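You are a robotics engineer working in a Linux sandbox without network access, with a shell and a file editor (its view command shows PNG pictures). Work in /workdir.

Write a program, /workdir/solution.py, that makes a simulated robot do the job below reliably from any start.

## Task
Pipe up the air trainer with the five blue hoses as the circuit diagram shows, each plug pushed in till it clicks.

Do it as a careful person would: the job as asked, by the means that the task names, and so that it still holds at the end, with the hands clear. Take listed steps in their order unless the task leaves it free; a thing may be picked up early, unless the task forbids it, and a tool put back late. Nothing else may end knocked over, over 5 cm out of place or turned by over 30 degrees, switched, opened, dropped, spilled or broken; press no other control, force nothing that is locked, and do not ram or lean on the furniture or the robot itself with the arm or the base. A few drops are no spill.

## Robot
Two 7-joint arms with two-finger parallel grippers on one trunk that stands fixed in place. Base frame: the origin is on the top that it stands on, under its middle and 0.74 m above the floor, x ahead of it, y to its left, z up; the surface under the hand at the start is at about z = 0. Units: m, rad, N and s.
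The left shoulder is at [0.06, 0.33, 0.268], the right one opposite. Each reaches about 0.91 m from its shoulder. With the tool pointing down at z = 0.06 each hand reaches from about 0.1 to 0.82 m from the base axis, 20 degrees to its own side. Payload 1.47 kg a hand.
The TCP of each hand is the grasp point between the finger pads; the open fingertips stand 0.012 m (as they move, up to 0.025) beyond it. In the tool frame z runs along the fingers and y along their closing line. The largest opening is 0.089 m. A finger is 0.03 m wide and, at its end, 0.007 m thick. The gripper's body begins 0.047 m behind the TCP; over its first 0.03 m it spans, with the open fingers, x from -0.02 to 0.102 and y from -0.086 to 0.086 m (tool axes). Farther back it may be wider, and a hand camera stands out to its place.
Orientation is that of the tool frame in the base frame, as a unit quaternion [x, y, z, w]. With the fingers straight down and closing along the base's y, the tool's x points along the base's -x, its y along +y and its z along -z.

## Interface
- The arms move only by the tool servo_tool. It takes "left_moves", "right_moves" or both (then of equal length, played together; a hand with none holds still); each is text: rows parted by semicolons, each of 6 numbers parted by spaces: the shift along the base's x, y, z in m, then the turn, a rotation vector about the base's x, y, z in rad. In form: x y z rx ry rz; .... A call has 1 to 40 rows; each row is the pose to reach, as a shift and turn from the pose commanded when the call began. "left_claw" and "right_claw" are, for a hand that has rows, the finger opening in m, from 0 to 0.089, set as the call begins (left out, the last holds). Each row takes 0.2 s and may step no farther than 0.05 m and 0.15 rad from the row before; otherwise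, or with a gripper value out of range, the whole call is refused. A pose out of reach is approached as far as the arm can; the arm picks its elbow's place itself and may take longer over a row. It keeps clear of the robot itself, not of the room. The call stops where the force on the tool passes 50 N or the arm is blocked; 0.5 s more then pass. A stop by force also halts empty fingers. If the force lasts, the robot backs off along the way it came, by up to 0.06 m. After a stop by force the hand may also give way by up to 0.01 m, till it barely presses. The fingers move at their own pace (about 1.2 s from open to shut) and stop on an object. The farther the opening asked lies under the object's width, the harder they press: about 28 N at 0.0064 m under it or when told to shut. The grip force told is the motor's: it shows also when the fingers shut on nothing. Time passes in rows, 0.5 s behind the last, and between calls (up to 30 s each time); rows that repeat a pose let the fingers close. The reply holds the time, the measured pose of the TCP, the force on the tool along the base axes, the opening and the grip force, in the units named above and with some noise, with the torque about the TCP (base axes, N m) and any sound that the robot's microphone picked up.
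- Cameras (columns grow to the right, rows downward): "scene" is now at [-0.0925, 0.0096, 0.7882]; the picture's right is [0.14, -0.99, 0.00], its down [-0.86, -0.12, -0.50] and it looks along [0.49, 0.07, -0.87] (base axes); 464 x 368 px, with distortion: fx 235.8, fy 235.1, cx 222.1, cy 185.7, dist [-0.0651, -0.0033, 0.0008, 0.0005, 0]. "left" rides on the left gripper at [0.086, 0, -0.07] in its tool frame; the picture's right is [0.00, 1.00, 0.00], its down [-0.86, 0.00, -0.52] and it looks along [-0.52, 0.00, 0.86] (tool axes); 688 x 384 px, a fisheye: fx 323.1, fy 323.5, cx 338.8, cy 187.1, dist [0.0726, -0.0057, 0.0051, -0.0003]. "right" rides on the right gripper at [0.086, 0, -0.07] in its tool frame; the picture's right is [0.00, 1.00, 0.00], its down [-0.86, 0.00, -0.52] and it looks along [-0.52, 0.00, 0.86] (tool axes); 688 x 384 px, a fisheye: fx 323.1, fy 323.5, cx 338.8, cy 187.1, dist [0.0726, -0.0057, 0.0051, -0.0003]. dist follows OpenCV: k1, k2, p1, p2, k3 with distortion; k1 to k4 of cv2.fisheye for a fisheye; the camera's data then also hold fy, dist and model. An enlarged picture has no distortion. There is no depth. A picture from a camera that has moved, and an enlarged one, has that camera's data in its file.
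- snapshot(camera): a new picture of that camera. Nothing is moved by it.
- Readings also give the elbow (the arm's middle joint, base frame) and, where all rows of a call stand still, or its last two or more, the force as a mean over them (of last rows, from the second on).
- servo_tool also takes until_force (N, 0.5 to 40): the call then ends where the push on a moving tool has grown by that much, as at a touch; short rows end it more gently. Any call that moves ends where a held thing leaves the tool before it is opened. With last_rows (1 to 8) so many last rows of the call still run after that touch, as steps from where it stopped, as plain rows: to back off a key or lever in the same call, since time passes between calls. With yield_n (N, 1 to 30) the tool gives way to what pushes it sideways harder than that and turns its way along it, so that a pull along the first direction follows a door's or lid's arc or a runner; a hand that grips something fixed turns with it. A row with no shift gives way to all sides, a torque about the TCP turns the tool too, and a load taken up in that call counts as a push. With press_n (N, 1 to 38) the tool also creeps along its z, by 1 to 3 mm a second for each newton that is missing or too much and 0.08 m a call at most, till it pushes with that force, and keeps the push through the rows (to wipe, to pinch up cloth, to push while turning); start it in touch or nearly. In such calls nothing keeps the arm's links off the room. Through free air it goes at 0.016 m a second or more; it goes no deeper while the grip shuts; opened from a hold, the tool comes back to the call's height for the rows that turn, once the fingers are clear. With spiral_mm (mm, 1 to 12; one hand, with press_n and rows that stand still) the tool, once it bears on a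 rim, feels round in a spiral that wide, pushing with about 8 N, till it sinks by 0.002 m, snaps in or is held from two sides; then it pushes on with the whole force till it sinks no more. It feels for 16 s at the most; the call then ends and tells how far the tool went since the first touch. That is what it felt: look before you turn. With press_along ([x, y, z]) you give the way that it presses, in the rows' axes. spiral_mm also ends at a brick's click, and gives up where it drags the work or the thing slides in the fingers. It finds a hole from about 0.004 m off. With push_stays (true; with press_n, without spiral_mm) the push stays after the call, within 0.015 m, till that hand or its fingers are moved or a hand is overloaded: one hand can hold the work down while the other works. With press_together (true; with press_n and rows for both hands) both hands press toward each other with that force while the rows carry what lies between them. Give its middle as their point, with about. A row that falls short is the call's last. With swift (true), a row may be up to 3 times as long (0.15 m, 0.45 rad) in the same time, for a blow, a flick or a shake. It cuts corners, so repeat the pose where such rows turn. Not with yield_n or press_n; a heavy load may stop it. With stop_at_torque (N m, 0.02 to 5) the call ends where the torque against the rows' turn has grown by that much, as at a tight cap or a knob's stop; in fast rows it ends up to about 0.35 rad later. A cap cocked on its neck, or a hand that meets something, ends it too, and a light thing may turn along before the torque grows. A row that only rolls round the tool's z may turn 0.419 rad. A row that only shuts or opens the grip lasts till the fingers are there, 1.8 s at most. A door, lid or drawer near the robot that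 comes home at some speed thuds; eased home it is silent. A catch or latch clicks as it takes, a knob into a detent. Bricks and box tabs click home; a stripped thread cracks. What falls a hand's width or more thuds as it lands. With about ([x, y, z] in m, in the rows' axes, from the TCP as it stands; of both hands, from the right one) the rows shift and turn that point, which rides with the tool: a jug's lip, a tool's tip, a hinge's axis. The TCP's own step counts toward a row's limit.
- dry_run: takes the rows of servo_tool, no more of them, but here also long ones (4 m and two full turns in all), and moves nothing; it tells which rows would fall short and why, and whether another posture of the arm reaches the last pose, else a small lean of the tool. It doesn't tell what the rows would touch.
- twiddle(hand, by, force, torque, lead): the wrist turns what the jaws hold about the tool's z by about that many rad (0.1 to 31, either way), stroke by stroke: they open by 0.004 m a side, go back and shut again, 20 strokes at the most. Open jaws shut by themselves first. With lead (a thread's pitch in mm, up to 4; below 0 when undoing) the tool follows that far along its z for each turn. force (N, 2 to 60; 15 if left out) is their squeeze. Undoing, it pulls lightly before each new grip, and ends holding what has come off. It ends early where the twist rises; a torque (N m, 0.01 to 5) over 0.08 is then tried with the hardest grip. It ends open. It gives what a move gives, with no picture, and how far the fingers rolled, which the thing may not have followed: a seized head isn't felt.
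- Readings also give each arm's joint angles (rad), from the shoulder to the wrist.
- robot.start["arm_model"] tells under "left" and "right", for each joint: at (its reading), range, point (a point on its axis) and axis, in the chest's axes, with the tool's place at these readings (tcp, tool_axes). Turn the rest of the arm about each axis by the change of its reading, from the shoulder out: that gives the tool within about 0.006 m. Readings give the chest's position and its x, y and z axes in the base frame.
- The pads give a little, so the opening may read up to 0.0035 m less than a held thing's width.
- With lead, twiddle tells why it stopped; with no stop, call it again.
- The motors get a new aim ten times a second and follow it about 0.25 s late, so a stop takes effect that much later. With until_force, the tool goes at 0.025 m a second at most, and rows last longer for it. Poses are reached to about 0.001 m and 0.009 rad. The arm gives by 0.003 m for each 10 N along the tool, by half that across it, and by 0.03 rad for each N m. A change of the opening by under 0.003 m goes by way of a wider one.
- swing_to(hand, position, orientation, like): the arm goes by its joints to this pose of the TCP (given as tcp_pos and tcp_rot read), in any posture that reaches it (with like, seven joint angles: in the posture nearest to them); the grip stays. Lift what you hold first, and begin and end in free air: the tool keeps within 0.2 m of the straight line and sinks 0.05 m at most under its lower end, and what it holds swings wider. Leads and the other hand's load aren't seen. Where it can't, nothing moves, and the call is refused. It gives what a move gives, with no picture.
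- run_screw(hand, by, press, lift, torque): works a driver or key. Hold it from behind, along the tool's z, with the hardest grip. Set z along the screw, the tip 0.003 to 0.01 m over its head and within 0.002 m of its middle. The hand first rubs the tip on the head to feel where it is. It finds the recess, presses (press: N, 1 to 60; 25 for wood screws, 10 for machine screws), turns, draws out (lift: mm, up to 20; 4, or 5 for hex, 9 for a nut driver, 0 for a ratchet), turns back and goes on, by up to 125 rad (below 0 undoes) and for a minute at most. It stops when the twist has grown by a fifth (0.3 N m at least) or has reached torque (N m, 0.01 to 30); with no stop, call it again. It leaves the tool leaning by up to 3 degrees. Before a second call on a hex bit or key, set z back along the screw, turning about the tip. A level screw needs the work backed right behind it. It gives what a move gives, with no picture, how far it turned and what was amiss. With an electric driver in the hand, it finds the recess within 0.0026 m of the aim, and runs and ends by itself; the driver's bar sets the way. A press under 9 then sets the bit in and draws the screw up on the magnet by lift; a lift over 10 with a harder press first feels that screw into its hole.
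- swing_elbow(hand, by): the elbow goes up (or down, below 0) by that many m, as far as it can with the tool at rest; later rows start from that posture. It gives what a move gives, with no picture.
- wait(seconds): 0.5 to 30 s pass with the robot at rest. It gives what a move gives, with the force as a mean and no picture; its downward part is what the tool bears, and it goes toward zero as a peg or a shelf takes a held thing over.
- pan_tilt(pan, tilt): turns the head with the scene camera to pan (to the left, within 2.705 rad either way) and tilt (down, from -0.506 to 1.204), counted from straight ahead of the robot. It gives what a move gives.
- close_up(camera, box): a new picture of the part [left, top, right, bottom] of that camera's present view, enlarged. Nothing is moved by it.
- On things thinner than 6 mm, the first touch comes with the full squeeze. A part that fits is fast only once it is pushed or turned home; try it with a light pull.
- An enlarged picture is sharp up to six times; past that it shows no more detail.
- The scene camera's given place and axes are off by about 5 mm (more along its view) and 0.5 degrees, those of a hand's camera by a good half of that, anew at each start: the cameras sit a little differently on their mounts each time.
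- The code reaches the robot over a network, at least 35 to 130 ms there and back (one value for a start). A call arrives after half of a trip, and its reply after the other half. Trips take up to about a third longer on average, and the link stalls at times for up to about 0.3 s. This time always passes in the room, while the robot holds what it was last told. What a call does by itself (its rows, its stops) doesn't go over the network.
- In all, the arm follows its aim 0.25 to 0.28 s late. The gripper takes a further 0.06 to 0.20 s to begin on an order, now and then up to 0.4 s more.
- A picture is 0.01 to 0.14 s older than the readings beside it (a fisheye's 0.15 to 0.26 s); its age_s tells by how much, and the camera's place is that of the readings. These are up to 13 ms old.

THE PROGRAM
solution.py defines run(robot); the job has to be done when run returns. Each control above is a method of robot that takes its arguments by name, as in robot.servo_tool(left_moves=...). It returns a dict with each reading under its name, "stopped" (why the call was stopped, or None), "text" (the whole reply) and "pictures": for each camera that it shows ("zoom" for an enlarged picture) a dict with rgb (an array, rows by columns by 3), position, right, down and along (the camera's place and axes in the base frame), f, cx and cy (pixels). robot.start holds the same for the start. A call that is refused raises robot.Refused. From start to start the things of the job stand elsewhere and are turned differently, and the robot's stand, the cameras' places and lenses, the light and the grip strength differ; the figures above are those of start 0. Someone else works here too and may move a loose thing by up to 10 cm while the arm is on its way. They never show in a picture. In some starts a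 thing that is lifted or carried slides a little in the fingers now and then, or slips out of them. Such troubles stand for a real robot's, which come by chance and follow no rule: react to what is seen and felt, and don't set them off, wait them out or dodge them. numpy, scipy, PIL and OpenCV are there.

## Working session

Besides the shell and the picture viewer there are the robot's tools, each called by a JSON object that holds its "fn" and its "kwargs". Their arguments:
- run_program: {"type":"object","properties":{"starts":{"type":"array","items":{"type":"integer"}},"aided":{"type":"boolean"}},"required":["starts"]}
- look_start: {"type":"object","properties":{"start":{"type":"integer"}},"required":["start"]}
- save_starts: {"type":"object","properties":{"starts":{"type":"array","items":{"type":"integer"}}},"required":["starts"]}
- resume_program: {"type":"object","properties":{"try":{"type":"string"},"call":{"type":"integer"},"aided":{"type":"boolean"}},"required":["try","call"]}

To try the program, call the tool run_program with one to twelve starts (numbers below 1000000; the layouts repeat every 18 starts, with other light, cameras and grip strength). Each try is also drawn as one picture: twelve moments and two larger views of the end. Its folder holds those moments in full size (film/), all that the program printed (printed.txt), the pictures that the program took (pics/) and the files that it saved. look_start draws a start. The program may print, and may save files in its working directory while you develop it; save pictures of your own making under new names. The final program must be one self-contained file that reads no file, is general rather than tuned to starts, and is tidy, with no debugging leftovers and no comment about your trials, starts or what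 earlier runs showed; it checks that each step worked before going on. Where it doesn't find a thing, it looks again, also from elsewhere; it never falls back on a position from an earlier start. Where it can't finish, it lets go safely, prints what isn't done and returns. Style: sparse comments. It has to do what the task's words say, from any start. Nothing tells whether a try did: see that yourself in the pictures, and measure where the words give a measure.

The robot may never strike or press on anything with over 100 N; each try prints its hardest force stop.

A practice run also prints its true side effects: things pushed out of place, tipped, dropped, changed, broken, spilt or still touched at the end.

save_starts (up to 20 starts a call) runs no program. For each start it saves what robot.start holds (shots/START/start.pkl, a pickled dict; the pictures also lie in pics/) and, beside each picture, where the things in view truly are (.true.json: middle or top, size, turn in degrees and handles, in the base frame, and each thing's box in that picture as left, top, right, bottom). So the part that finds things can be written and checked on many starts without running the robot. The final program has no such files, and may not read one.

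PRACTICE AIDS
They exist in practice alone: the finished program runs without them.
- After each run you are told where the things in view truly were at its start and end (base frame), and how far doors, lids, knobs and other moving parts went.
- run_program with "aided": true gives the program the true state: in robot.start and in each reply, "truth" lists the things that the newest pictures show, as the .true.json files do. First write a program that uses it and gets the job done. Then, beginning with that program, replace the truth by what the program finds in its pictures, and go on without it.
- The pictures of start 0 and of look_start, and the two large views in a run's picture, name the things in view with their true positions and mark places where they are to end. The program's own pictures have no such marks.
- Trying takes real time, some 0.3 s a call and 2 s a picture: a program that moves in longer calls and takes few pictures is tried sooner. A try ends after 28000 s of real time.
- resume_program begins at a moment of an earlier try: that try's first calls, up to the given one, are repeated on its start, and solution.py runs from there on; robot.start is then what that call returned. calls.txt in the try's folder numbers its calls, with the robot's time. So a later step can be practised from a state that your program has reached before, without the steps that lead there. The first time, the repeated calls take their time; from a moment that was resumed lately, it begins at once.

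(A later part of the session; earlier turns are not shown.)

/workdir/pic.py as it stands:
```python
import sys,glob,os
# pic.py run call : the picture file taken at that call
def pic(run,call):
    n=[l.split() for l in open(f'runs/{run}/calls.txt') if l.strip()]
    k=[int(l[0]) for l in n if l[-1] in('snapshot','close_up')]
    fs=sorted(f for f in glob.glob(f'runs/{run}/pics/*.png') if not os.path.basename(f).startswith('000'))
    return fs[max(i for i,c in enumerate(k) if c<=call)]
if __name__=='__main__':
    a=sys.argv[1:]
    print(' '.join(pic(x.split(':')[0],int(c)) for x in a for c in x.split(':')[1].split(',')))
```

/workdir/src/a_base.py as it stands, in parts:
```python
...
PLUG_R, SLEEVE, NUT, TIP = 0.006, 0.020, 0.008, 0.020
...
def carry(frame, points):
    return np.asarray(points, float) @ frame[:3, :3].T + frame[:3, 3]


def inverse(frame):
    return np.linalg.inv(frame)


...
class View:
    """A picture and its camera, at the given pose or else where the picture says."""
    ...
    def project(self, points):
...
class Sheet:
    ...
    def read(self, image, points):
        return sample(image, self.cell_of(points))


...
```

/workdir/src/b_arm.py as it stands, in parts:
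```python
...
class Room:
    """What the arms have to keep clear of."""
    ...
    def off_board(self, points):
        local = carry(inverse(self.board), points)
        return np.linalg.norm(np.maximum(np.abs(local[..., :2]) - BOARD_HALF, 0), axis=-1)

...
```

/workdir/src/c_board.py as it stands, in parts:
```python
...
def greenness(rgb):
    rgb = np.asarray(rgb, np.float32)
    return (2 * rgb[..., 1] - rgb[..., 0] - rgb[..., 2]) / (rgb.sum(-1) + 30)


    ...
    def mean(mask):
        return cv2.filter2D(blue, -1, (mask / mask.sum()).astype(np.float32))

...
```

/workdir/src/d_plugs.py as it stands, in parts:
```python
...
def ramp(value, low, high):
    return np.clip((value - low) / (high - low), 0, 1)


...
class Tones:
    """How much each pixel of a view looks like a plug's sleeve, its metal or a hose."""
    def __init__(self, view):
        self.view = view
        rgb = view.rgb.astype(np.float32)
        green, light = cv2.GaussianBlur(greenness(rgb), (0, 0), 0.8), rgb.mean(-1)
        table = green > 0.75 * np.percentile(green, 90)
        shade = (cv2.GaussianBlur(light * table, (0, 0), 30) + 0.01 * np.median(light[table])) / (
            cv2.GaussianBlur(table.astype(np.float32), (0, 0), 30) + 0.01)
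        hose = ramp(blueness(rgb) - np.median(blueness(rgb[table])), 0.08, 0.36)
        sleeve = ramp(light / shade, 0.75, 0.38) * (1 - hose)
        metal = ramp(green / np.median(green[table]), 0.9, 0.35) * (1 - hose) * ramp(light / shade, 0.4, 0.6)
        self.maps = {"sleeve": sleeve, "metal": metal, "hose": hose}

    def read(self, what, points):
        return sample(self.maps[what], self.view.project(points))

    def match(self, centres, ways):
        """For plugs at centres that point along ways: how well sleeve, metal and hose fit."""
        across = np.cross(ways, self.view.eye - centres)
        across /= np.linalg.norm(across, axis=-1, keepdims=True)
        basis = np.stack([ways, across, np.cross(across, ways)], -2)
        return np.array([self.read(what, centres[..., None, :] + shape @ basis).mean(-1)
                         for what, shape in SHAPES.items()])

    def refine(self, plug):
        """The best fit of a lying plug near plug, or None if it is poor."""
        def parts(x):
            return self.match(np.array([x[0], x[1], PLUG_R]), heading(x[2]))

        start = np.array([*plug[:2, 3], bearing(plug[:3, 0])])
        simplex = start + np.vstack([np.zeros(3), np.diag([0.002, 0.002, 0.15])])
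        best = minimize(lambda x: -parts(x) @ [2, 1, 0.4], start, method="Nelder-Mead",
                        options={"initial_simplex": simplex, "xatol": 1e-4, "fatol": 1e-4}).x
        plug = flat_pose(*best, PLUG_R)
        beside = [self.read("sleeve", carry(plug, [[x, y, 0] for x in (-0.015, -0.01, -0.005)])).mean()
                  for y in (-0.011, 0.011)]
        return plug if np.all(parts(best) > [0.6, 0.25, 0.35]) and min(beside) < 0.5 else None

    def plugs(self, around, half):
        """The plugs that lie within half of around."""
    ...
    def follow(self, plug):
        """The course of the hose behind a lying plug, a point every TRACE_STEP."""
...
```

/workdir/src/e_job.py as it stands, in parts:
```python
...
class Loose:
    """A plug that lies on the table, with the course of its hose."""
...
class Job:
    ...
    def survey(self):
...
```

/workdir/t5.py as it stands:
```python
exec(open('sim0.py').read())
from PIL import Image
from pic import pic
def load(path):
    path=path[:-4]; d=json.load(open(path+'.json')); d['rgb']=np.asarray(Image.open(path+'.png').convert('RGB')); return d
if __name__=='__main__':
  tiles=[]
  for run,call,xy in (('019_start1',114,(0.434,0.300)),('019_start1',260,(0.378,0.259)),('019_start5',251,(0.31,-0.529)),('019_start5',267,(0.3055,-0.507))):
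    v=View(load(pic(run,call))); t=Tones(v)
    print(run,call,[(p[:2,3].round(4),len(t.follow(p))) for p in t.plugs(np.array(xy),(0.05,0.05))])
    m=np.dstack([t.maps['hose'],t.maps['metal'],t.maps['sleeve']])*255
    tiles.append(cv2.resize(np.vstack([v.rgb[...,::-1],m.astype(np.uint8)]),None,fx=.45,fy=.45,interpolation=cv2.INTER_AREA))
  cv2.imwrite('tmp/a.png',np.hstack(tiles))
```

View /workdir/tmp/a.png

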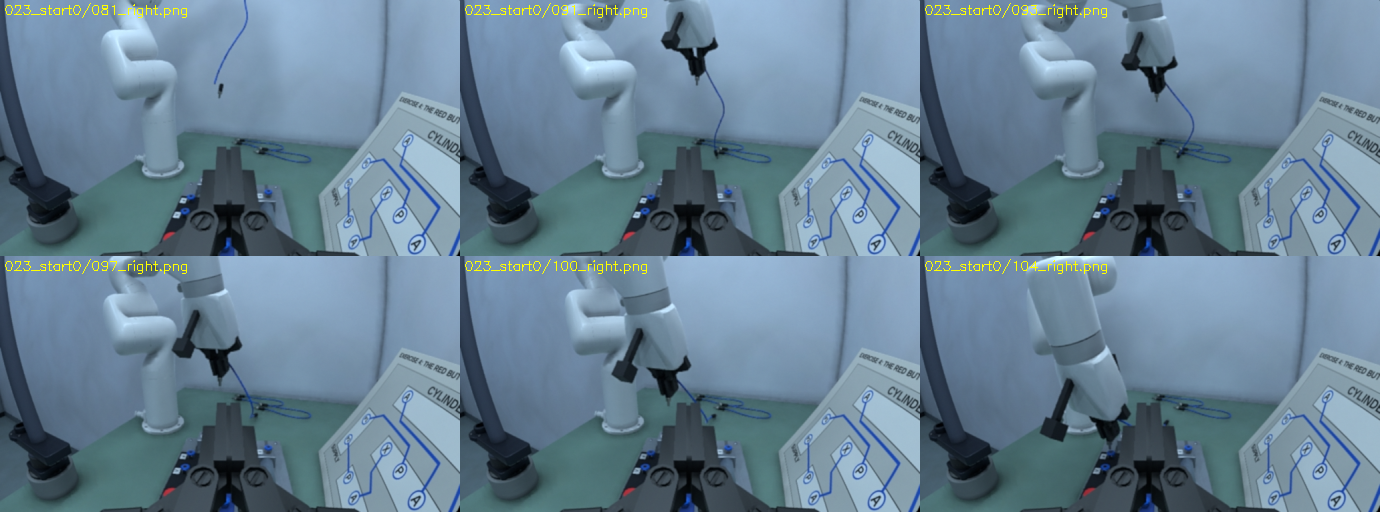

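```bash
cd /workdir && cat > t6.py <<'E'
exec(open('t5.py').read().split("if __name__")[0])
import re,os
def hovers(pattern):
    for d in sorted(glob.glob(f'runs/{pattern}')):
        run=os.path.basename(d)
        for l in open(d+'/log.txt'):
            m=re.match(r'#(\d+) pick (\w+) \[(\S+) (\S+)\]',l)
            if m: yield run,int(m[1]),np.array([float(m[3]),float(m[4])])
if __name__=='__main__':
  tiles=[];seen=set()
  for run,call,xy in hovers('01[89]_*'):
    v=View(load(pic(run,call))); 
    key=(run[4:],'left' if xy[1]>0 else 'right')
    if key in seen: continue
    seen.add(key)
    t=Tones(v); c=v.project([*xy,0.006]).astype(int)
    m=np.dstack([t.maps['hose'],t.maps['metal'],t.maps['sleeve']])*255
    sl=np.s_[c[1]-170:c[1]+150,c[0]-80:c[0]+80]
    rgb=v.rgb.astype(float); g=greenness(v.rgb); tab=np.s_[c[1]-20:c[1]+20,c[0]+90:c[0]+130]; slv=np.s_[c[1]+30:c[1]+70,c[0]-12:c[0]+12]
    print(key,'table',rgb[tab].mean((0,1)).round(),g[tab].mean().round(3),'sleeve',rgb[slv].mean((0,1)).round(),g[slv].mean().round(3),(rgb[slv].mean()/rgb[tab].mean()).round(2))
    tiles.append(cv2.resize(np.vstack([v.rgb[sl][...,::-1],m.astype(np.uint8)[sl]]),None,fx=.7,fy=.7,interpolation=cv2.INTER_AREA))
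  cv2.imwrite('tmp/a.png',np.hstack(tiles))
E
python3 t6.py
```

```text
('start0', 'right') table [ 77. 113. 117.] 0.095 sleeve [28. 37. 47.] -0.008 0.37
('start0', 'left') table [77. 99. 95.] 0.085 sleeve [32. 35. 39.] -0.014 0.39
('start7', 'right') table [ 83. 110. 106.] 0.095 sleeve [32. 36. 43.] -0.016 0.37
('start1', 'right') table [106. 135. 130.] 0.086 sleeve [35. 38. 44.] -0.019 0.32
('start1', 'left') table [106. 133. 127.] 0.085 sleeve [47. 51. 56.] -0.006 0.42
('start12', 'right') table [105. 139. 138.] 0.086 sleeve [38. 43. 51.] -0.02 0.34
('start12', 'left') table [106. 139. 140.] 0.079 sleeve [45. 52. 61.] -0.014 0.41
('start17', 'right') table [ 93. 116. 104.] 0.104 sleeve [33. 35. 39.] -0.011 0.35
('start5', 'right') table [ 79. 108. 106.] 0.098 sleeve [24. 29. 36.] -0.011 0.3
('start5', 'left') table [ 83. 110. 109.] 0.084 sleeve [35. 43. 48.] 0.014 0.41
```

View /workdir/tmp/a.png

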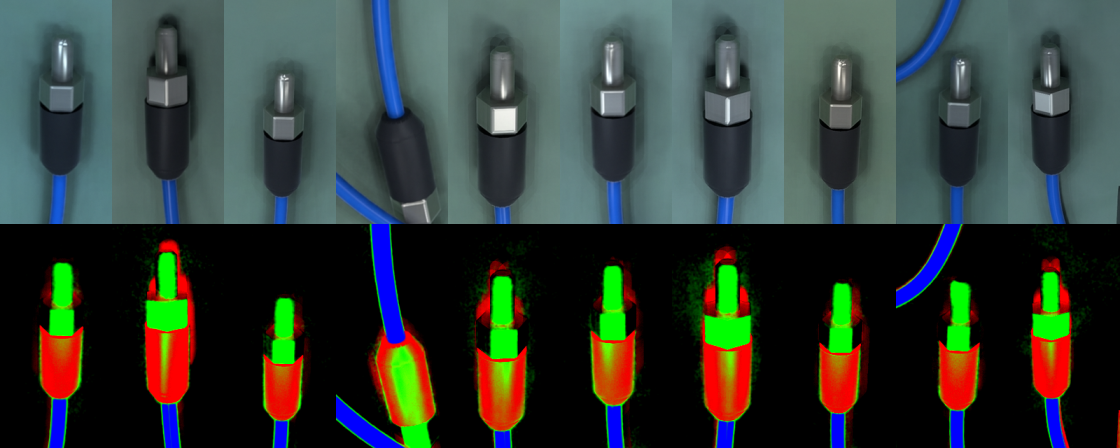

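```bash
cd /workdir && cp src/d_plugs.py tmp/d_old.py && python3 - <<'E'
s=open('src/d_plugs.py').read()
i=s.index('        sleeve = ramp(light'); j=s.index('    def read(self')
s=s[:i]+'''        green /= np.median(green[table])
        sleeve = ramp(green, 0.8, 0.3) * ramp(light / shade, 0.9, 0.55) * (1 - hose)
        metal = ramp(green, 0.9, 0.35) * ramp(light / shade, 0.42, 0.68) * (1 - hose)
        self.maps = {"sleeve": sleeve, "metal": metal, "hose": hose}

'''+s[j:]
s=s.replace('[0.6, 0.25, 0.35]','[0.6, 0.2, 0.35]')
open('src/d_plugs.py','w').write(s)
E
cat > t7.py <<'E'
exec(open('t6.py').read().split("if __name__")[0])
New=Tones
exec(open('tmp/d_old.py').read()); Old=Tones
exec(open('src/d_plugs.py').read())
tiles=[]
for run,call,xy in hovers('01[89]_*'):
    v=View(load(pic(run,call))); out=[]
    for T in (Old,New):
        t=T(v); ps=[p for p in t.plugs(xy,(0.05,0.05)) if np.linalg.norm(p[:2,3]-xy)<0.012]
        out.append(ps[0] if ps else None)
    o,n=out
    if n is None: print(run,call,'MISS',o is None); continue
    print(run[4:],call,t.match(n[:3,3],n[:3,0]).round(2),'old-new',None if o is None else (carry(inverse(n),o[:3,3])[:2]*1000).round(1),'hem' if Loose(t,n).hemmed else '',end=' | ' if len(tiles)%2==0 else '\n')
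    im=v.rgb[...,::-1].copy()
    for x,r in ((0,PLUG_R),(-SLEEVE,0.004),(TIP,0.0035)):
        for p in v.project(carry(n,[[x,r*np.sin(a),r*np.cos(a)] for a in np.linspace(-1.5,1.5,9)])): cv2.circle(im,tuple(p.round().astype(int)),2,(0,0,255),-1)
    c=v.project(n[:3,3]).astype(int); im=np.pad(im,((200,200),(200,200),(0,0)))[c[1]+200-150:c[1]+200+130,c[0]+200-60:c[0]+200+60]
    tiles.append(cv2.resize(im,None,fx=.65,fy=.65,interpolation=cv2.INTER_AREA))
tiles+=[tiles[0]*0]*(-len(tiles)%15)
cv2.imwrite('tmp/a.png',np.vstack([np.hstack(tiles[i:i+15]) for i in range(0,len(tiles),15)]))
print()
for d in sorted(glob.glob('runs/01[89]_*')):
    run=os.path.basename(d); sv=pickle.load(open(d+'/survey.pkl','rb')); room=Room(sv['table']); room.board=sv['board']
    res=[]
    for l in open(d+'/log.txt'):
        m=re.match(r'#(\d+) scan (\w+)',l)
        if m:
            v=View(load(pic(run,int(m[1])))); n=[]
            for T in (Old,New):
                t=T(v); n.append(len([p for p in t.plugs(v.eye+[0.05,0,0],(0.4,0.28)) if room.off_board(p[:3,3])>0 and len(t.follow(p))>5]))
            res.append(f'{n[0]}{n[1]}')
    print(run,' '.join(res))
E
python3 t7.py
```

```text
Traceback (most recent call last):
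  File "/workdir/t7.py", line 1, in <module>
    exec(open('t6.py').read().split("if __name__")[0])
    ~~~~^^^^^^^^^^^^^^^^^^^^^^^^^^^^^^^^^^^^^^^^^^^^^^
  File "<string>", line 1
    exec(open('t5.py').read().split("
                                    ^
SyntaxError: unterminated string literal (detected at line 1)
```

View /workdir/tmp/a.png

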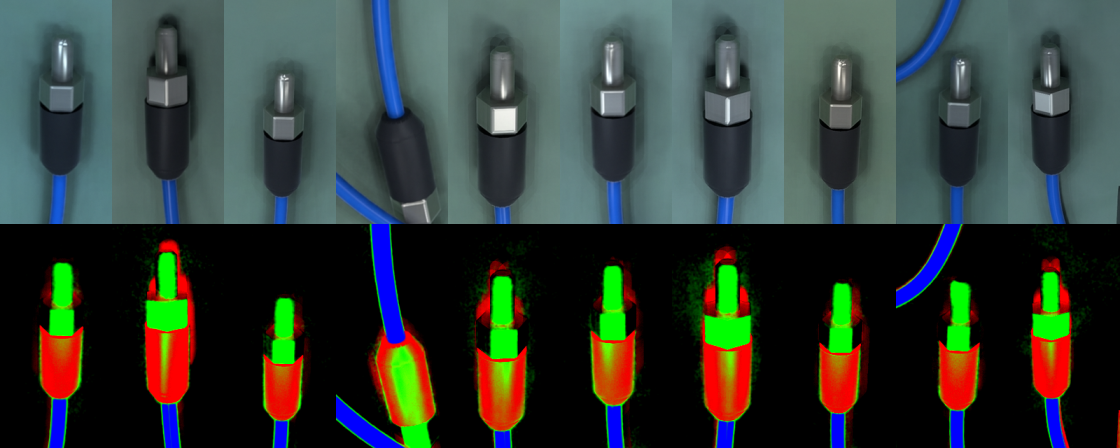

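```bash
cd /workdir && cat >> sim0.py <<'E'

from PIL import Image
from pic import pic
import re,os
def load(path):
    path=path[:-4]; d=json.load(open(path+'.json')); d['rgb']=np.asarray(Image.open(path+'.png').convert('RGB')); return d
def hovers(pattern):
    for d in sorted(glob.glob(f'runs/{pattern}')):
        run=os.path.basename(d)
        for l in open(d+'/log.txt'):
            m=re.match(r'#(\d+) pick (\w+) \[(\S+) (\S+)\]',l)
            if m: yield run,int(m[1]),np.array([float(m[3]),float(m[4])])
E
sed -i "1s/.*/exec(open('sim0.py').read())/" t7.py; python3 t7.py
```

```text
start0 41 [0.88 0.68 0.75] old-new [-2.  0.]  | start0 81 [0.84 0.7  0.6 ] old-new [-0.1 -0.3] 
start0 145 [0.85 0.61 0.59] old-new [ 0.4 -0. ]  | start0 184 [0.85 0.7  0.62] old-new [ 0.4 -0.6] 
start0 228 [0.85 0.65 0.61] old-new [-2.9 -0.1]  | start7 41 [0.93 0.75 0.59] old-new [-1.3 -0. ] 
start0 41 [0.91 0.7  0.58] old-new [-1.5 -0. ]  | 019_start1 41 MISS True
start1 75 [0.86 0.66 0.6 ] old-new [ 0.4 -0.3] 
start1 114 [0.82 0.68 0.78] old-new None  | start1 143 [0.86 0.79 0.6 ] old-new [ 0.1 -0.1] 
start1 203 [0.86 0.68 0.6 ] old-new [ 0.2 -0.3]  | start1 223 [0.86 0.67 0.6 ] old-new [ 0.3 -0.9] 
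start1 260 [0.84 0.77 0.59] old-new None  | start1 289 [0.82 0.69 0.76] old-new [ 1.8 -0.8] 
start1 351 [0.84 0.69 0.73] old-new [ 1.4 -0.1]  | start1 390 [0.85 0.68 0.59] old-new None 
start1 434 [0.9  0.73 0.57] old-new None  | start1 472 [0.86 0.79 0.6 ] old-new [ 0.3 -0.1] hem
start1 493 [0.84 0.81 0.58] old-new [0.3 0. ]  | start1 555 [0.85 0.67 0.73] old-new [-2.1  0.6] 
start1 610 [0.84 0.75 0.6 ] old-new [ 0.2 -0. ]  | start12 41 [0.88 0.68 0.59] old-new [-1.3  0.1] 
start12 80 [0.83 0.73 0.71] old-new [-2.2 -0.1]  | start12 124 [0.85 0.65 0.78] old-new [ 0.  -0.1] 
start12 163 [0.87 0.79 0.59] old-new [-1.5 -0.1]  | start12 225 [0.87 0.65 0.6 ] old-new [ 0.4 -0.6] 
start12 264 [0.87 0.66 0.65] old-new [-2.5  0.7]  | start12 308 [0.92 0.69 0.71] old-new [-2.1 -0.7] 
start17 41 [0.9  0.7  0.59] old-new [-1.4 -0.7]  | start17 66 [0.87 0.74 0.63] old-new [ 2.4 -0.1] 
start17 91 [0.91 0.74 0.46] old-new [-1.7  0.2]  | start17 116 [0.92 0.7  0.6 ] old-new [-0.7 -0.1] 
start5 41 [0.88 0.72 0.59] old-new [0.5 0. ] hem | start5 45 [0.92 0.77 0.6 ] old-new [0.4 0. ] hem
start5 67 [0.84 0.59 0.71] old-new [1.4 0.7]  | start5 106 [0.85 0.7  0.59] old-new [ 0.5 -0.5] 
start5 168 [0.93 0.63 0.56] old-new [-1.3  0. ]  | start5 207 [0.82 0.78 0.61] old-new [0.4 0.1] 
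start5 251 [0.72 0.69 0.62] old-new None  | start5 267 [0.65 0.71 1.  ] old-new None hem
start5 301 [0.84 0.63 0.72] old-new [ 0.3 -0.1]  | start5 338 [0.86 0.76 0.6 ] old-new [0.3 0. ] 
start5 382 [0.72 0.64 0.96] old-new [ 1.8 -0.1]  | start5 421 [0.85 0.76 0.52] old-new [ 0.1 -0.3] 
start5 483 [0.85 0.65 0.65] old-new [-0.5 -0.1]  | start5 538 [0.83 0.67 0.73] old-new [1.7 0.9] 
start7 41 [0.91 0.71 0.74] old-new [ 0.1 -0. ]  | 
018_start0 44 66 44 44 44 22 44
018_start1 44 66
018_start7 44 66
019_start0 44 67
019_start1 44 66 44 66 66 44 44 44 44 44 44 22 22 00 44 00 22 22
019_start12 44 66 44 44 44 22 22 00 44
019_start17 44 66 44 55 44 55 44 55
019_start5 44 66 66 44 44 34 44 22 44 22 44 22 22 00 44 00 22 22
019_start7 44 66
```

View /workdir/tmp/a.png

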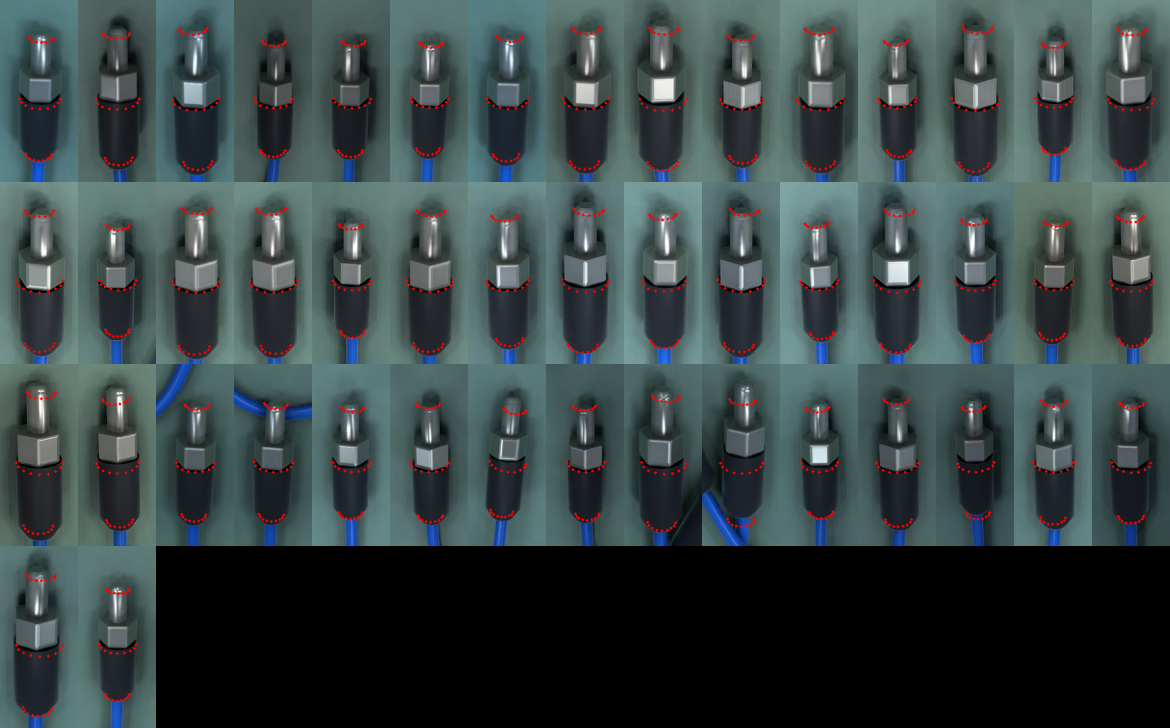

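```bash
cd /workdir && ls && wc -l src/*.py && cat build.sh exp.py dbg.py mkres.sh exp3.py lg.sh
```

```text
__pycache__
build.sh
dbg.py
e1.py
exp.py
exp2.py
exp3.py
geo.py
hand.py
lg.sh
lib0.py
mkres.sh
mont.py
pic.py
pics
runs
shots
show.py
sim0.py
solution.py
src
start0
survey.py
t1.py
t2.py
t3.py
t4.py
t5.py
t6.py
t7.py
tmp
  203 src/a_base.py
  286 src/b_arm.py
  159 src/c_board.py
  138 src/d_plugs.py
  488 src/e_job.py
 1274 total
#!/bin/bash
cat src/[a-e]_*.py dbg.py ${1:-src/f_run.py} > solution.py && python3 -m py_compile solution.py
def run(robot):
    job=Job(robot)
    job.survey(); dbg_save(job)
    try:
        for pair in sorted(job.wiring, key=lambda pair: np.add(*[PORTS[name] for name in pair]) @ [1, -0.1]):
            job.connect(pair)
            for arm in job.arms.values(): job.park(arm)
            dbg_scene(job)
    except Trouble as t:
        dbg("GIVE UP", t); print(t)
import pickle
np.set_printoptions(precision=3, suppress=True, linewidth=200)
LOG = open("log.txt", "w")
STATE = {"n": 0}
def short(v):
    if isinstance(v, (float, np.floating)): return f"{v:.4f}".rstrip("0")
    if isinstance(v, np.ndarray): return "[" + " ".join(short(x) for x in v) + "]"
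    if isinstance(v, (list, tuple)): return "(" + ", ".join(short(x) for x in v) + ")"
    return str(v)[:150]
def dbg(*a):
    print(f"#{STATE['n']}", *map(short, a), file=LOG, flush=True)
def dbg_reply(job, tool, reply):
    STATE["n"] += 1
    STATE["job"] = job
    if reply.get("truth"): STATE["truth"] = reply["truth"]["things"] if isinstance(reply["truth"], dict) else reply["truth"]
    heard = [l for l in reply["text"].split("\n") if "heard" in l]
    if reply.get("stopped") or heard: dbg("   ", tool, reply.get("time_s"), str(reply.get("stopped"))[:70], heard)
def dbg_save(job):
    r = job.room
    pickle.dump({"mounts": {n: a.mount for n, a in job.arms.items()}, "board": r.board, "card": r.card, "table": [r.near, r.far, r.right, r.left], "wiring": job.wiring}, open("survey.pkl", "wb"))
def dbg_true(job, plug):
    t = [x for x in (STATE.get("truth") or []) if x["name"] == "hose plug"]
    if not t: return None
    x = min(t, key=lambda x: np.linalg.norm(np.array(x["centre"]) - plug[:3, 3]))
    return (carry(inverse(plug), x["centre"]) * 1000, x["tilt"], np.degrees(np.arccos(abs(plug[2, 0]))))
def dbg_held(job, what, views, plug, seen, score):
    rel = inverse(plug) @ seen
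    dbg("held", what, rel[:3, 3] * 1000, np.degrees(turn_of(rel[:3, :3])[1]), score, "true rel. fit:", dbg_true(job, seen))
    pickle.dump({"views": [(v.picture, pose(v.axes, v.eye)) for v in views], "plug": plug, "seen": seen}, open(f"hand_{STATE['n']:04d}_{what}.pkl", "wb"))
def dbg_after(job, giver, taker):
    plug = taker.pose @ BY_SLEEVE
    views = [arm.look(around(plug, 0.035)) for arm in (giver, taker)]
    dbg_held(job, "after", views, plug, *fit_held(views, plug))
def dbg_scene(job):
    job.scene_zoom(corners(shifted(job.room.board, UP * PORT_Z), (0.2, 0.28)))


#!/bin/bash
# mkres.sh run exp : builds a resumable solution
python3 -c "
import glob,pickle,json
d=glob.glob('runs/$1*')[0]
sv=pickle.load(open(d+'/survey.pkl','rb'))
sv['cams']={c:json.load(open(d+f'/pics/000_{c}.json')) for c in ('left','right')}
print('SV=',pickle.dumps(sv))" > tmp/sv.py
cat tmp/sv.py exp3.py $2 > tmp/r.py; ./build.sh tmp/r.py
def resume(robot, run, plugged=(), anchor=None):
    sv=pickle.loads(run)
    robot.start["pictures"]={c:dict(d,rgb=np.zeros((384,688,3),np.uint8)) for c,d in sv['cams'].items()}
    robot.start["pictures"]["scene"]=robot.start["pictures"]["left"]
    global find_table
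    keep=find_table; find_table=lambda view: sv['table']
    job=Job(robot); find_table=keep
    job.room.board=sv['board']; job.room.card=sv['card']; job.wiring=sv['wiring']
    for n,a in job.arms.items(): a.mount=sv['mounts'][n]
    job.ports = dict(zip(PORTS, port_points(job.room.board))); job.plugged=set(plugged); job.anchor=anchor
    return job
#!/bin/bash
# lg.sh run : compact log
grep -vE "held hover|pushed|picked|taken|force on the tool changed|survey" runs/$1/log.txt | sed -E 's/\(\(?\[/[/g; s/(0\.[0-9]{3})[0-9]/\1/g; s/\)\)?//g; s/true rel. fit:/T/' | cut -c1-${2:-150}
```

```bash
cd /workdir && cat src/a_base.py src/b_arm.py
```

```text
"""Pipes up the air trainer as its circuit diagram shows.

The plugs lie flat and the ports face up, so each plug is picked up by its nut
with one hand and passed to the other, which takes the sleeve from behind and
pushes the plug in. The loose end of a hose is laid beside the trainer meanwhile.
"""
import itertools

import cv2
import numpy as np
from scipy import ndimage
from scipy.optimize import least_squares, minimize
from scipy.spatial import cKDTree
from scipy.spatial.transform import Rotation

UP = np.array([0.0, 0.0, 1.0])
SIDES = {"left": 1, "right": -1}

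# The trainer, in its own frame: x away from the operator, y to the left.
PORTS = {
    "cylinder A": (0.075, 0.080), "cylinder B": (0.075, -0.070),
    "supply P1": (0.0, 0.135), "supply P2": (-0.050, 0.135),
    "main valve X": (0.0, 0.035), "main valve P": (0.0, -0.015),
    "main valve A": (0.0, -0.065), "main valve B": (0.0, -0.115),
    "button valve P": (-0.075, 0.050), "button valve A": (-0.075, 0.005),
}
PORT_Z = 0.058
BOARD_HALF = np.array([0.115, 0.17])
CARD_HALF_WIDTH, CARD_HEIGHT, CARD_LEAN = 0.21, 0.265, 0.5

# A plug's frame has its origin between sleeve and nut, and x toward the tip.
PLUG_R, SLEEVE, NUT, TIP = 0.006, 0.020, 0.008, 0.020
HOSE_R, HOSE_LENGTH, TRACE_STEP = 0.002, 0.34, 0.005

FINGER_END = 0.0245
CAMERA_AT = np.array([0.086, 0.0, -0.07])
CAMERA_LOOK = np.array([-0.516, 0.0, 0.856])


class Trouble(Exception):
    """A step did not work."""


# ---------------------------------------------------------------- geometry

def unit(v):
    v = np.asarray(v, float)
    return v / np.linalg.norm(v)


def heading(angle):
    return np.array([np.cos(angle), np.sin(angle), 0.0])


def bearing(v):
    return np.arctan2(v[1], v[0])


def wrap(angle):
    return (angle + np.pi) % (2 * np.pi) - np.pi


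def turn(vector):
    return cv2.Rodrigues(np.array(vector, float))[0]


def turn_of(matrix):
    return Rotation.from_matrix(matrix).as_rotvec()


def axes(z, toward_x):
    z = unit(z)
    x = unit(np.asarray(toward_x, float) - z * np.dot(toward_x, z))
    return np.column_stack([x, np.cross(z, x), z])


def pose(rotation, position):
    out = np.eye(4)
    out[:3, :3], out[:3, 3] = rotation, position
    return out


def flat_pose(x, y, yaw, z=0.0):
    return pose(turn(UP * yaw), [x, y, z])


def shifted(frame, by):
    return pose(frame[:3, :3], frame[:3, 3] + by)


def carry(frame, points):
    return np.asarray(points, float) @ frame[:3, :3].T + frame[:3, 3]


def inverse(frame):
    return np.linalg.inv(frame)


def between(a, b, share):
    spin = turn_of(b[:3, :3] @ a[:3, :3].T)
    return pose(turn(spin * share) @ a[:3, :3], a[:3, 3] + (b[:3, 3] - a[:3, 3]) * share)


def gap(a, b):
    """Distance and angle between two frames."""
    return (np.linalg.norm(a[:3, 3] - b[:3, 3]),
            np.linalg.norm(turn_of(b[:3, :3] @ a[:3, :3].T)))


def subdivide(way):
    """The frames after the first, with more of them in between."""
    fine = []
    for a, b in zip(way, way[1:]):
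        far, angle = gap(a, b)
        count = int(max(far / 0.05, angle / 0.25)) + 1
        fine += [between(a, b, (i + 1) / count) for i in range(count)]
    return fine


def lens(mount):
    """A hand camera's pose in its tool's frame; mount is how it differs from the nominal one."""
    return pose(axes(CAMERA_LOOK, [0, 1, 0]), CAMERA_AT) @ pose(turn(mount[3:]), mount[:3])


def looking_from(eye, target, top):
    """The tool's pose for a hand camera at eye that faces target, its picture's top toward top."""
    rotation = axes(np.subtract(target, eye), top) @ axes(CAMERA_LOOK, [1, 0, 0]).T
    return pose(rotation, eye - rotation @ CAMERA_AT)


class View:
    """A picture and its camera, at the given pose or else where the picture says."""

    def __init__(self, picture, camera=None):
        if camera is None:
            camera = pose(axes(picture["along"], picture["right"]), picture["position"])
        self.picture, self.rgb = picture, np.asarray(picture["rgb"])
        self.axes, self.eye = camera[:3, :3], camera[:3, 3]
        self.focal = np.array([picture["f"], picture.get("fy", picture["f"])])
        self.centre = np.array([picture["cx"], picture["cy"]]) - 0.5
        self.fisheye = picture.get("model") == "fisheye"
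        self.dist = np.asarray(picture.get("dist", np.zeros(5)), float)

    def project(self, points):
        local = (np.asarray(points, float) - self.eye) @ self.axes
        d = self.dist
        if self.fisheye:
            radius = np.hypot(local[..., 0], local[..., 1]) + 1e-12
            angle = np.arctan2(radius, local[..., 2])
            a2 = np.minimum(angle, 1.4) ** 2
            bent = angle * (1 + a2 * (d[0] + a2 * (d[1] + a2 * (d[2] + a2 * d[3]))))
            flat = local[..., :2] * (bent / radius)[..., None]
        else:
            flat = local[..., :2] / np.maximum(local[..., 2:], 1e-4)
            x, y = flat[..., 0], flat[..., 1]
            r2 = np.minimum(x * x + y * y, 2.5)
            k = 1 + r2 * (d[0] + r2 * (d[1] + r2 * d[4]))
            flat = np.stack([x * k + 2 * d[2] * x * y + d[3] * (r2 + 2 * x * x),
                             y * k + 2 * d[3] * x * y + d[2] * (r2 + 2 * y * y)], -1)
        return flat * self.focal + self.centre

    def sees(self, points, margin=0):
        uv = self.project(points)
        size = np.array(self.rgb.shape[1::-1]) - 1
        return np.all((uv >= margin) & (uv <= size - margin), -1)

    def box_round(self, points):
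        """A square part of the picture that holds the points."""
        uv = self.project(points).reshape(-1, 2)
        size = np.array(self.rgb.shape[1::-1])
        side = min(np.ptp(uv, axis=0).max(), size.min())
        corner = np.clip((uv.min(0) + uv.max(0) - side) / 2, 0, size - side)
        return [int(v) for v in (*corner, *(corner + side))]


class Sheet:
    """A view redrawn on the x-y plane of a frame; rows run along y, columns along x."""

    def __init__(self, view, frame, half, cell):
        self.frame, self.cell = frame, cell
        self.middle = np.round(np.asarray(half) / cell).astype(int)
        cols, rows = np.meshgrid(np.arange(2 * self.middle[0] + 1), np.arange(2 * self.middle[1] + 1))
        self.points = self.point(np.stack([cols, rows], -1))
        uv = view.project(self.points).astype(np.float32)
        self.rgb = cv2.remap(view.rgb, uv[..., 0], uv[..., 1], cv2.INTER_LINEAR,
                             borderMode=cv2.BORDER_REPLICATE).astype(np.float32)
        self.seen = view.sees(self.points)

    def point(self, cells):
        local = (np.asarray(cells, float) - self.middle) * self.cell
        return local @ self.frame[:3, :2].T + self.frame[:3, 3]

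    def cell_of(self, points):
        return (np.asarray(points) - self.frame[:3, 3]) @ self.frame[:3, :2] / self.cell + self.middle

    def read(self, image, points):
        return sample(image, self.cell_of(points))


def sample(image, uv):
    return ndimage.map_coordinates(image, [uv[..., 1], uv[..., 0]], order=1, mode="nearest")


# ---------------------------------------------------------------- arms

HAND_BALLS = np.array([
    [0, 0, -0.245, 0.055], [0, 0, -0.195, 0.048], [0, 0, -0.15, 0.046],
    [0, 0.018, -0.11, 0.04], [0, -0.018, -0.11, 0.04], [-0.038, 0, -0.097, 0.027],
    [0, 0.03, -0.068, 0.028], [0, -0.03, -0.068, 0.028],
    [0, 0.048, -0.035, 0.02], [0, -0.048, -0.035, 0.02], [0, 0, -0.005, 0.024],
    [0.09, 0, -0.081, 0.021], [0.06, 0, -0.103, 0.012]])
ARM_RADII = np.array([0.07, 0.07, 0.095, 0.075, 0.07, 0.06, 0.07])
BALL_RADII = np.concatenate([ARM_RADII, HAND_BALLS[:, 3]])
FINGERS = len(ARM_RADII) + 10


class Chain:
    """An arm's kinematics, from the model that the robot gives."""

    def __init__(self, model, chest):
        self.zero = np.array(model["at"])
        self.limits = np.array(model["range"]) + [0.07, -0.07]
        self.points = carry(chest, model["point"])
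        self.axes = np.array([chest[:3, :3] @ unit(a) for a in model["axis"]])
        tool = Rotation.from_matrix(np.array(model["tool_axes"]).T).as_matrix()
        self.tool = chest @ pose(tool, model["tcp"])
        self.shoulder = self.points[0]

    def forward(self, joints):
        rotation, shift = np.eye(3), np.zeros(3)
        points, lines = np.empty((7, 3)), np.empty((7, 3))
        for i, (point, axis) in enumerate(zip(self.points, self.axes)):
            points[i], lines[i] = rotation @ point + shift, rotation @ axis
            rotation = rotation @ turn(axis * (joints[i] - self.zero[i]))
            shift = points[i] - rotation @ point
        return pose(rotation, shift) @ self.tool, points, lines

    def solve(self, target, seed, swivel=None):
        """Joints that reach target from seed, the third one near swivel if given; else None."""
        joints = np.array(seed, float)
        for step in range(50):
            tool, points, lines = self.forward(joints)
            error = np.concatenate([target[:3, 3] - tool[:3, 3],
                                    0.3 * cv2.Rodrigues(target[:3, :3] @ tool[:3, :3].T)[0].ravel()])
            jacobian = np.vstack([np.cross(lines, tool[:3, 3] - points).T, 0.3 * lines.T])
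            back = jacobian.T @ np.linalg.inv(jacobian @ jacobian.T + 2e-5 * np.eye(6))
            pull = np.zeros(7)
            if swivel is not None and step < 35:
                pull[2] = swivel - joints[2]
            change = back @ (error - jacobian @ pull) + pull
            joints = np.clip(joints + change * min(1, 0.5 / (np.abs(change).max() + 1e-9)), *self.limits.T)
            if np.abs(change).max() < 2e-3:
                break
        return joints if np.linalg.norm(error) < 1.5e-3 else None

    def posture(self, target, swivel=0.0):
        """The elbow-up joints for target, or None."""
        out = bearing(carry(target, [0, 0, -0.2]) - self.shoulder)
        seed = np.array([out * self.axes[0][2], -0.3, 0, 2.2, 0, 1.2, 0])
        tool = self.forward(seed)[0]
        spin = tool[:3, :3].T @ axes(tool[:3, 2], target[:3, 0])
        roll = np.arctan2(spin[1, 0], spin[0, 0]) * np.sign(self.axes[6] @ self.tool[:3, 2])
        for start in (roll, -np.sign(roll) * 2.7):
            seed[6] = np.clip(start, *self.limits[6])
            joints = self.solve(target, seed, swivel)
            if joints is not None and abs(joints[4]) < 2.2 and joints[5] > 0.15:
                return joints
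        return None

    def balls(self, joints):
        tool, points, _ = self.forward(joints)
        shoulder, elbow, wrist = points[0], points[3], points[4]
        upper = [shoulder + (elbow - shoulder) * s for s in (0.35, 0.7, 1)]
        fore = [elbow + (wrist - elbow) * s for s in (0.25, 0.5, 0.75, 1)]
        return np.vstack([upper, fore, carry(tool, HAND_BALLS[:, :3])])


class Room:
    """What the arms have to keep clear of."""

    def __init__(self, table):
        self.near, self.far, self.right, self.left = table
        self.board = None
        self.card = None

    def off_board(self, points):
        local = carry(inverse(self.board), points)
        return np.linalg.norm(np.maximum(np.abs(local[..., :2]) - BOARD_HALF, 0), axis=-1)

    def off_card(self, points):
        x, y, z = np.moveaxis(carry(inverse(self.card), points), -1, 0)
        outside = [np.abs(y) - CARD_HALF_WIDTH, z - CARD_HEIGHT,
                   z * np.sin(CARD_LEAN) - x * np.cos(CARD_LEAN)]
        return np.linalg.norm(np.maximum(outside, 0), axis=0)

    def off_edge(self, points):
        x, y = points[..., 0], points[..., 1]
        return np.min([x - self.near, self.far - x, y - self.right, self.left - y], axis=0)

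    def clearance(self, points, radii, board_top=PORT_Z):
        x, y, z = points.T
        room = [self.left + 0.01 - y, self.far + 0.01 - x, z + 0.02,
                np.hypot(np.maximum(np.abs(x + 0.02) - 0.03, 0), y) - 0.035]
        if self.board is not None:
            room.append(np.hypot(self.off_board(points), np.maximum(z - board_top, 0)))
        if self.card is not None:
            room.append(self.off_card(points))
        return (np.min(room, axis=0) - radii).min()


class Arm:
    def __init__(self, job, name):
        self.job, self.name, self.side = job, name, SIDES[name]
        start = job.robot.start
        chest = pose(np.array(start["chest axes"]).T, start["chest position"])
        self.chain = Chain(start["arm_model"][name], chest)
        self.mount = np.zeros(6)
        self.other = None
        self.held = None
        self.leash = None

    def reading(self, what):
        return np.asarray(self.job.readings[f"{self.name}_{what}"], float)

    @property
    def pose(self):
        return pose(Rotation.from_quat(self.reading("tcp_rot")).as_matrix(), self.reading("tcp_pos"))

    @property
    def joints(self):
        return self.reading("joint angles")

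    @property
    def width(self):
        return float(self.reading("grip_width"))

    def clearance(self, joints, board_top=PORT_Z, with_other=True):
        balls = self.chain.balls(joints)
        least = self.job.room.clearance(balls, BALL_RADII, board_top)
        hand, radii = balls[len(ARM_RADII):], HAND_BALLS[:, 3]
        for chain in (self.chain, self.other.chain):
            column = np.clip(hand, chain.shoulder * [1, 1, 0], chain.shoulder)
            least = min(least, (np.linalg.norm(hand - column, axis=1) - radii).min() - 0.075)
        if self.leash is not None:
            least = min(least, HOSE_LENGTH - 0.03 - np.linalg.norm(balls[FINGERS] - self.leash))
        if with_other:
            apart = np.linalg.norm(balls[:, None] - self.other.chain.balls(self.other.joints), axis=2)
            least = min(least, (apart - BALL_RADII - BALL_RADII[:, None]).min())
        return least

    def posture(self, target, margin=0.005, **how):
        for swivel in (0.0, 0.6, -0.6):
            joints = self.chain.posture(target, swivel)
            if joints is None and swivel == 0:
                return None
            if joints is not None and self.clearance(joints, **how) > margin:
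                return joints
        return None

    def trace(self, frames, joints, margin=0.0, **how):
        """The joints after a straight way through frames, or None if it is not free."""
        for frame in subdivide([self.chain.forward(joints)[0], *frames]):
            joints = self.chain.solve(frame, joints)
            if joints is None or self.clearance(joints, **how) < margin:
                return None
        return joints

    def move(self, *frames, claw=None, step=0.04, rest=0, **options):
        """Goes straight through frames, easing in and out, and stands for rest rows."""
        way = [self.pose, *(frames or [self.pose])]
        marks = np.cumsum([0] + [max(far / step, angle / (3.3 * step), 1e-6)
                                 for far, angle in map(gap, way, way[1:])])
        count = int(np.ceil(marks[-1] + 2)) if marks[-1] > 2 else int(np.ceil(marks[-1]))
        pace = np.minimum(np.minimum(np.arange(1, count + 1), np.arange(count, 0, -1)) / 3, 1)
        goals = []
        for mark in np.cumsum(pace) / pace.sum() * marks[-1]:
            i = min(np.searchsorted(marks, mark), len(way) - 1) - 1
            goals.append(between(way[i], way[i + 1], (mark - marks[i]) / (marks[i + 1] - marks[i])))
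        goals += [goals[-1]] * rest
        base, heard = way[0], ""
        if claw is not None:
            options[self.name + "_claw"] = claw
        while goals:
            rows = []
            while goals and len(rows) < 40 and gap(base, goals[0])[1] < 2.8:
                last = goals.pop(0)
                rows.append([*(last[:3, 3] - base[:3, 3]), *turn_of(last[:3, :3] @ base[:3, :3].T)])
            text = "; ".join(" ".join(f"{v:.5f}" for v in row) for row in rows)
            reply = self.job.call("servo_tool", **{self.name + "_moves": text}, **options)
            heard += reply["text"]
            if reply["stopped"]:
                break
            base = last
        return {"stopped": reply["stopped"], "text": heard}

    def go(self, *frames, **options):
        """As move, but the last frame has to be reached."""
        stopped = self.move(*frames, **options)["stopped"]
        far, angle = gap(self.pose, frames[-1])
        if stopped or far > 0.012 or angle > 0.08:
            raise Trouble(f"the {self.name} hand ended {far:.3f} m and {angle:.2f} rad short ({stopped})")

    def settle_on(self, frame, within=0.0005):
        for _ in range(3):
            far, angle = gap(self.pose, frame)
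            if far < within and angle < 0.01:
                return
            self.move(frame, rest=2)

    def grip(self, opening):
        self.move(claw=opening)
        return self.width

    def swing(self, target, joints):
        """Goes to target by the joints; False if the robot finds no way."""
        try:
            reply = self.job.call("swing_to", hand=self.name, position=target[:3, 3].tolist(), like=joints.tolist(),
                                  orientation=Rotation.from_matrix(target[:3, :3]).as_quat().tolist())
        except Trouble:
            return False
        if reply["stopped"]:
            raise Trouble(f"the {self.name} arm was stopped ({reply['stopped']})")
        return True

    def glide(self, *frames, **options):
        """As go, for long ways: the elbow is set upright again wherever it has drifted aside."""
        way = subdivide([self.pose, *frames])
        while way:
            joints, leg = self.joints, []
            first = joints[2]
            while way and joints is not None and abs(joints[2] - first) < 0.4:
                leg.append(way.pop(0))
                joints = self.chain.solve(leg[-1], joints)
            self.go(*leg, **options)
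            upright = self.posture(leg[-1], 0.0)
            if upright is not None and np.abs(upright - self.joints).max() > 0.3:
                self.swing(leg[-1], upright)

    def route(self, target, goal, board_top):
        """A list of joints that leads freely to goal, over raised places if need be."""
        start = self.joints
        floor = min(0.008, self.clearance(start, board_top) - 0.003, self.clearance(goal, board_top) - 0.003)

        def free(a, b):
            steps = np.linspace(a, b, int(np.abs(b - a).max() / 0.12) + 3)
            lowest = min(self.chain.forward(q)[0][2, 3] for q in (a, b)) - 0.03
            return all(self.clearance(q, board_top) > floor and self.chain.forward(q)[0][2, 3] > lowest
                       for q in steps)

        def raised(frame, joints):
            toward = (self.job.home(self)[:3, 3] - frame[:3, 3]) * [1, 1, 0]
            lifts = [UP * 0.12, UP * 0.2 + toward * 0.5, toward + UP * max(0.4 - frame[2, 3], 0)]
            solved = [self.chain.solve(shifted(frame, lift), joints, goal[2]) for lift in lifts]
            return [[]] + [[q] for q in solved if q is not None]

        pairs = itertools.product(enumerate(raised(self.pose, start)), enumerate(raised(target, goal)))
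        for (_, first), (_, second) in sorted(pairs, key=lambda p: p[0][0] + p[1][0]):
            stops = [start, *first, *second, goal]
            if all(map(free, stops, stops[1:])):
                return stops
        return None

    def travel(self, *targets, board_top=0.14, margin=0.0):
        """Goes to the first of the targets that has a free way, into the elbow-up posture."""
        for target in targets:
            goal = self.posture(target, margin)
            stops = None if goal is None else self.route(target, goal, board_top)
            if stops:
                break
        else:
            raise Trouble(f"the {self.name} hand has no free way to {np.round(targets[0][:3, 3], 2)}")
        for joints in stops[1:]:
            frame = target if joints is goal else self.chain.forward(joints)[0]
            if not self.swing(frame, joints):
                self.glide(*[self.chain.forward(q)[0] for q in np.linspace(self.joints, joints, 8)[1:-1]], frame)
        return target

    def view(self, picture):
        return View(picture, self.pose @ lens(self.mount))

    def look(self, points=None):
        """A picture from the hand at rest; an enlarged one of the points, if given."""
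        self.job.call("wait", seconds=0.5)
        if points is None:
            return self.view(self.job.call("snapshot", camera=self.name)["pictures"][self.name])
        box = self.view(self.job.robot.start["pictures"][self.name]).box_round(points)
        return self.view(self.job.call("close_up", camera=self.name, box=box)["pictures"]["zoom"])
```

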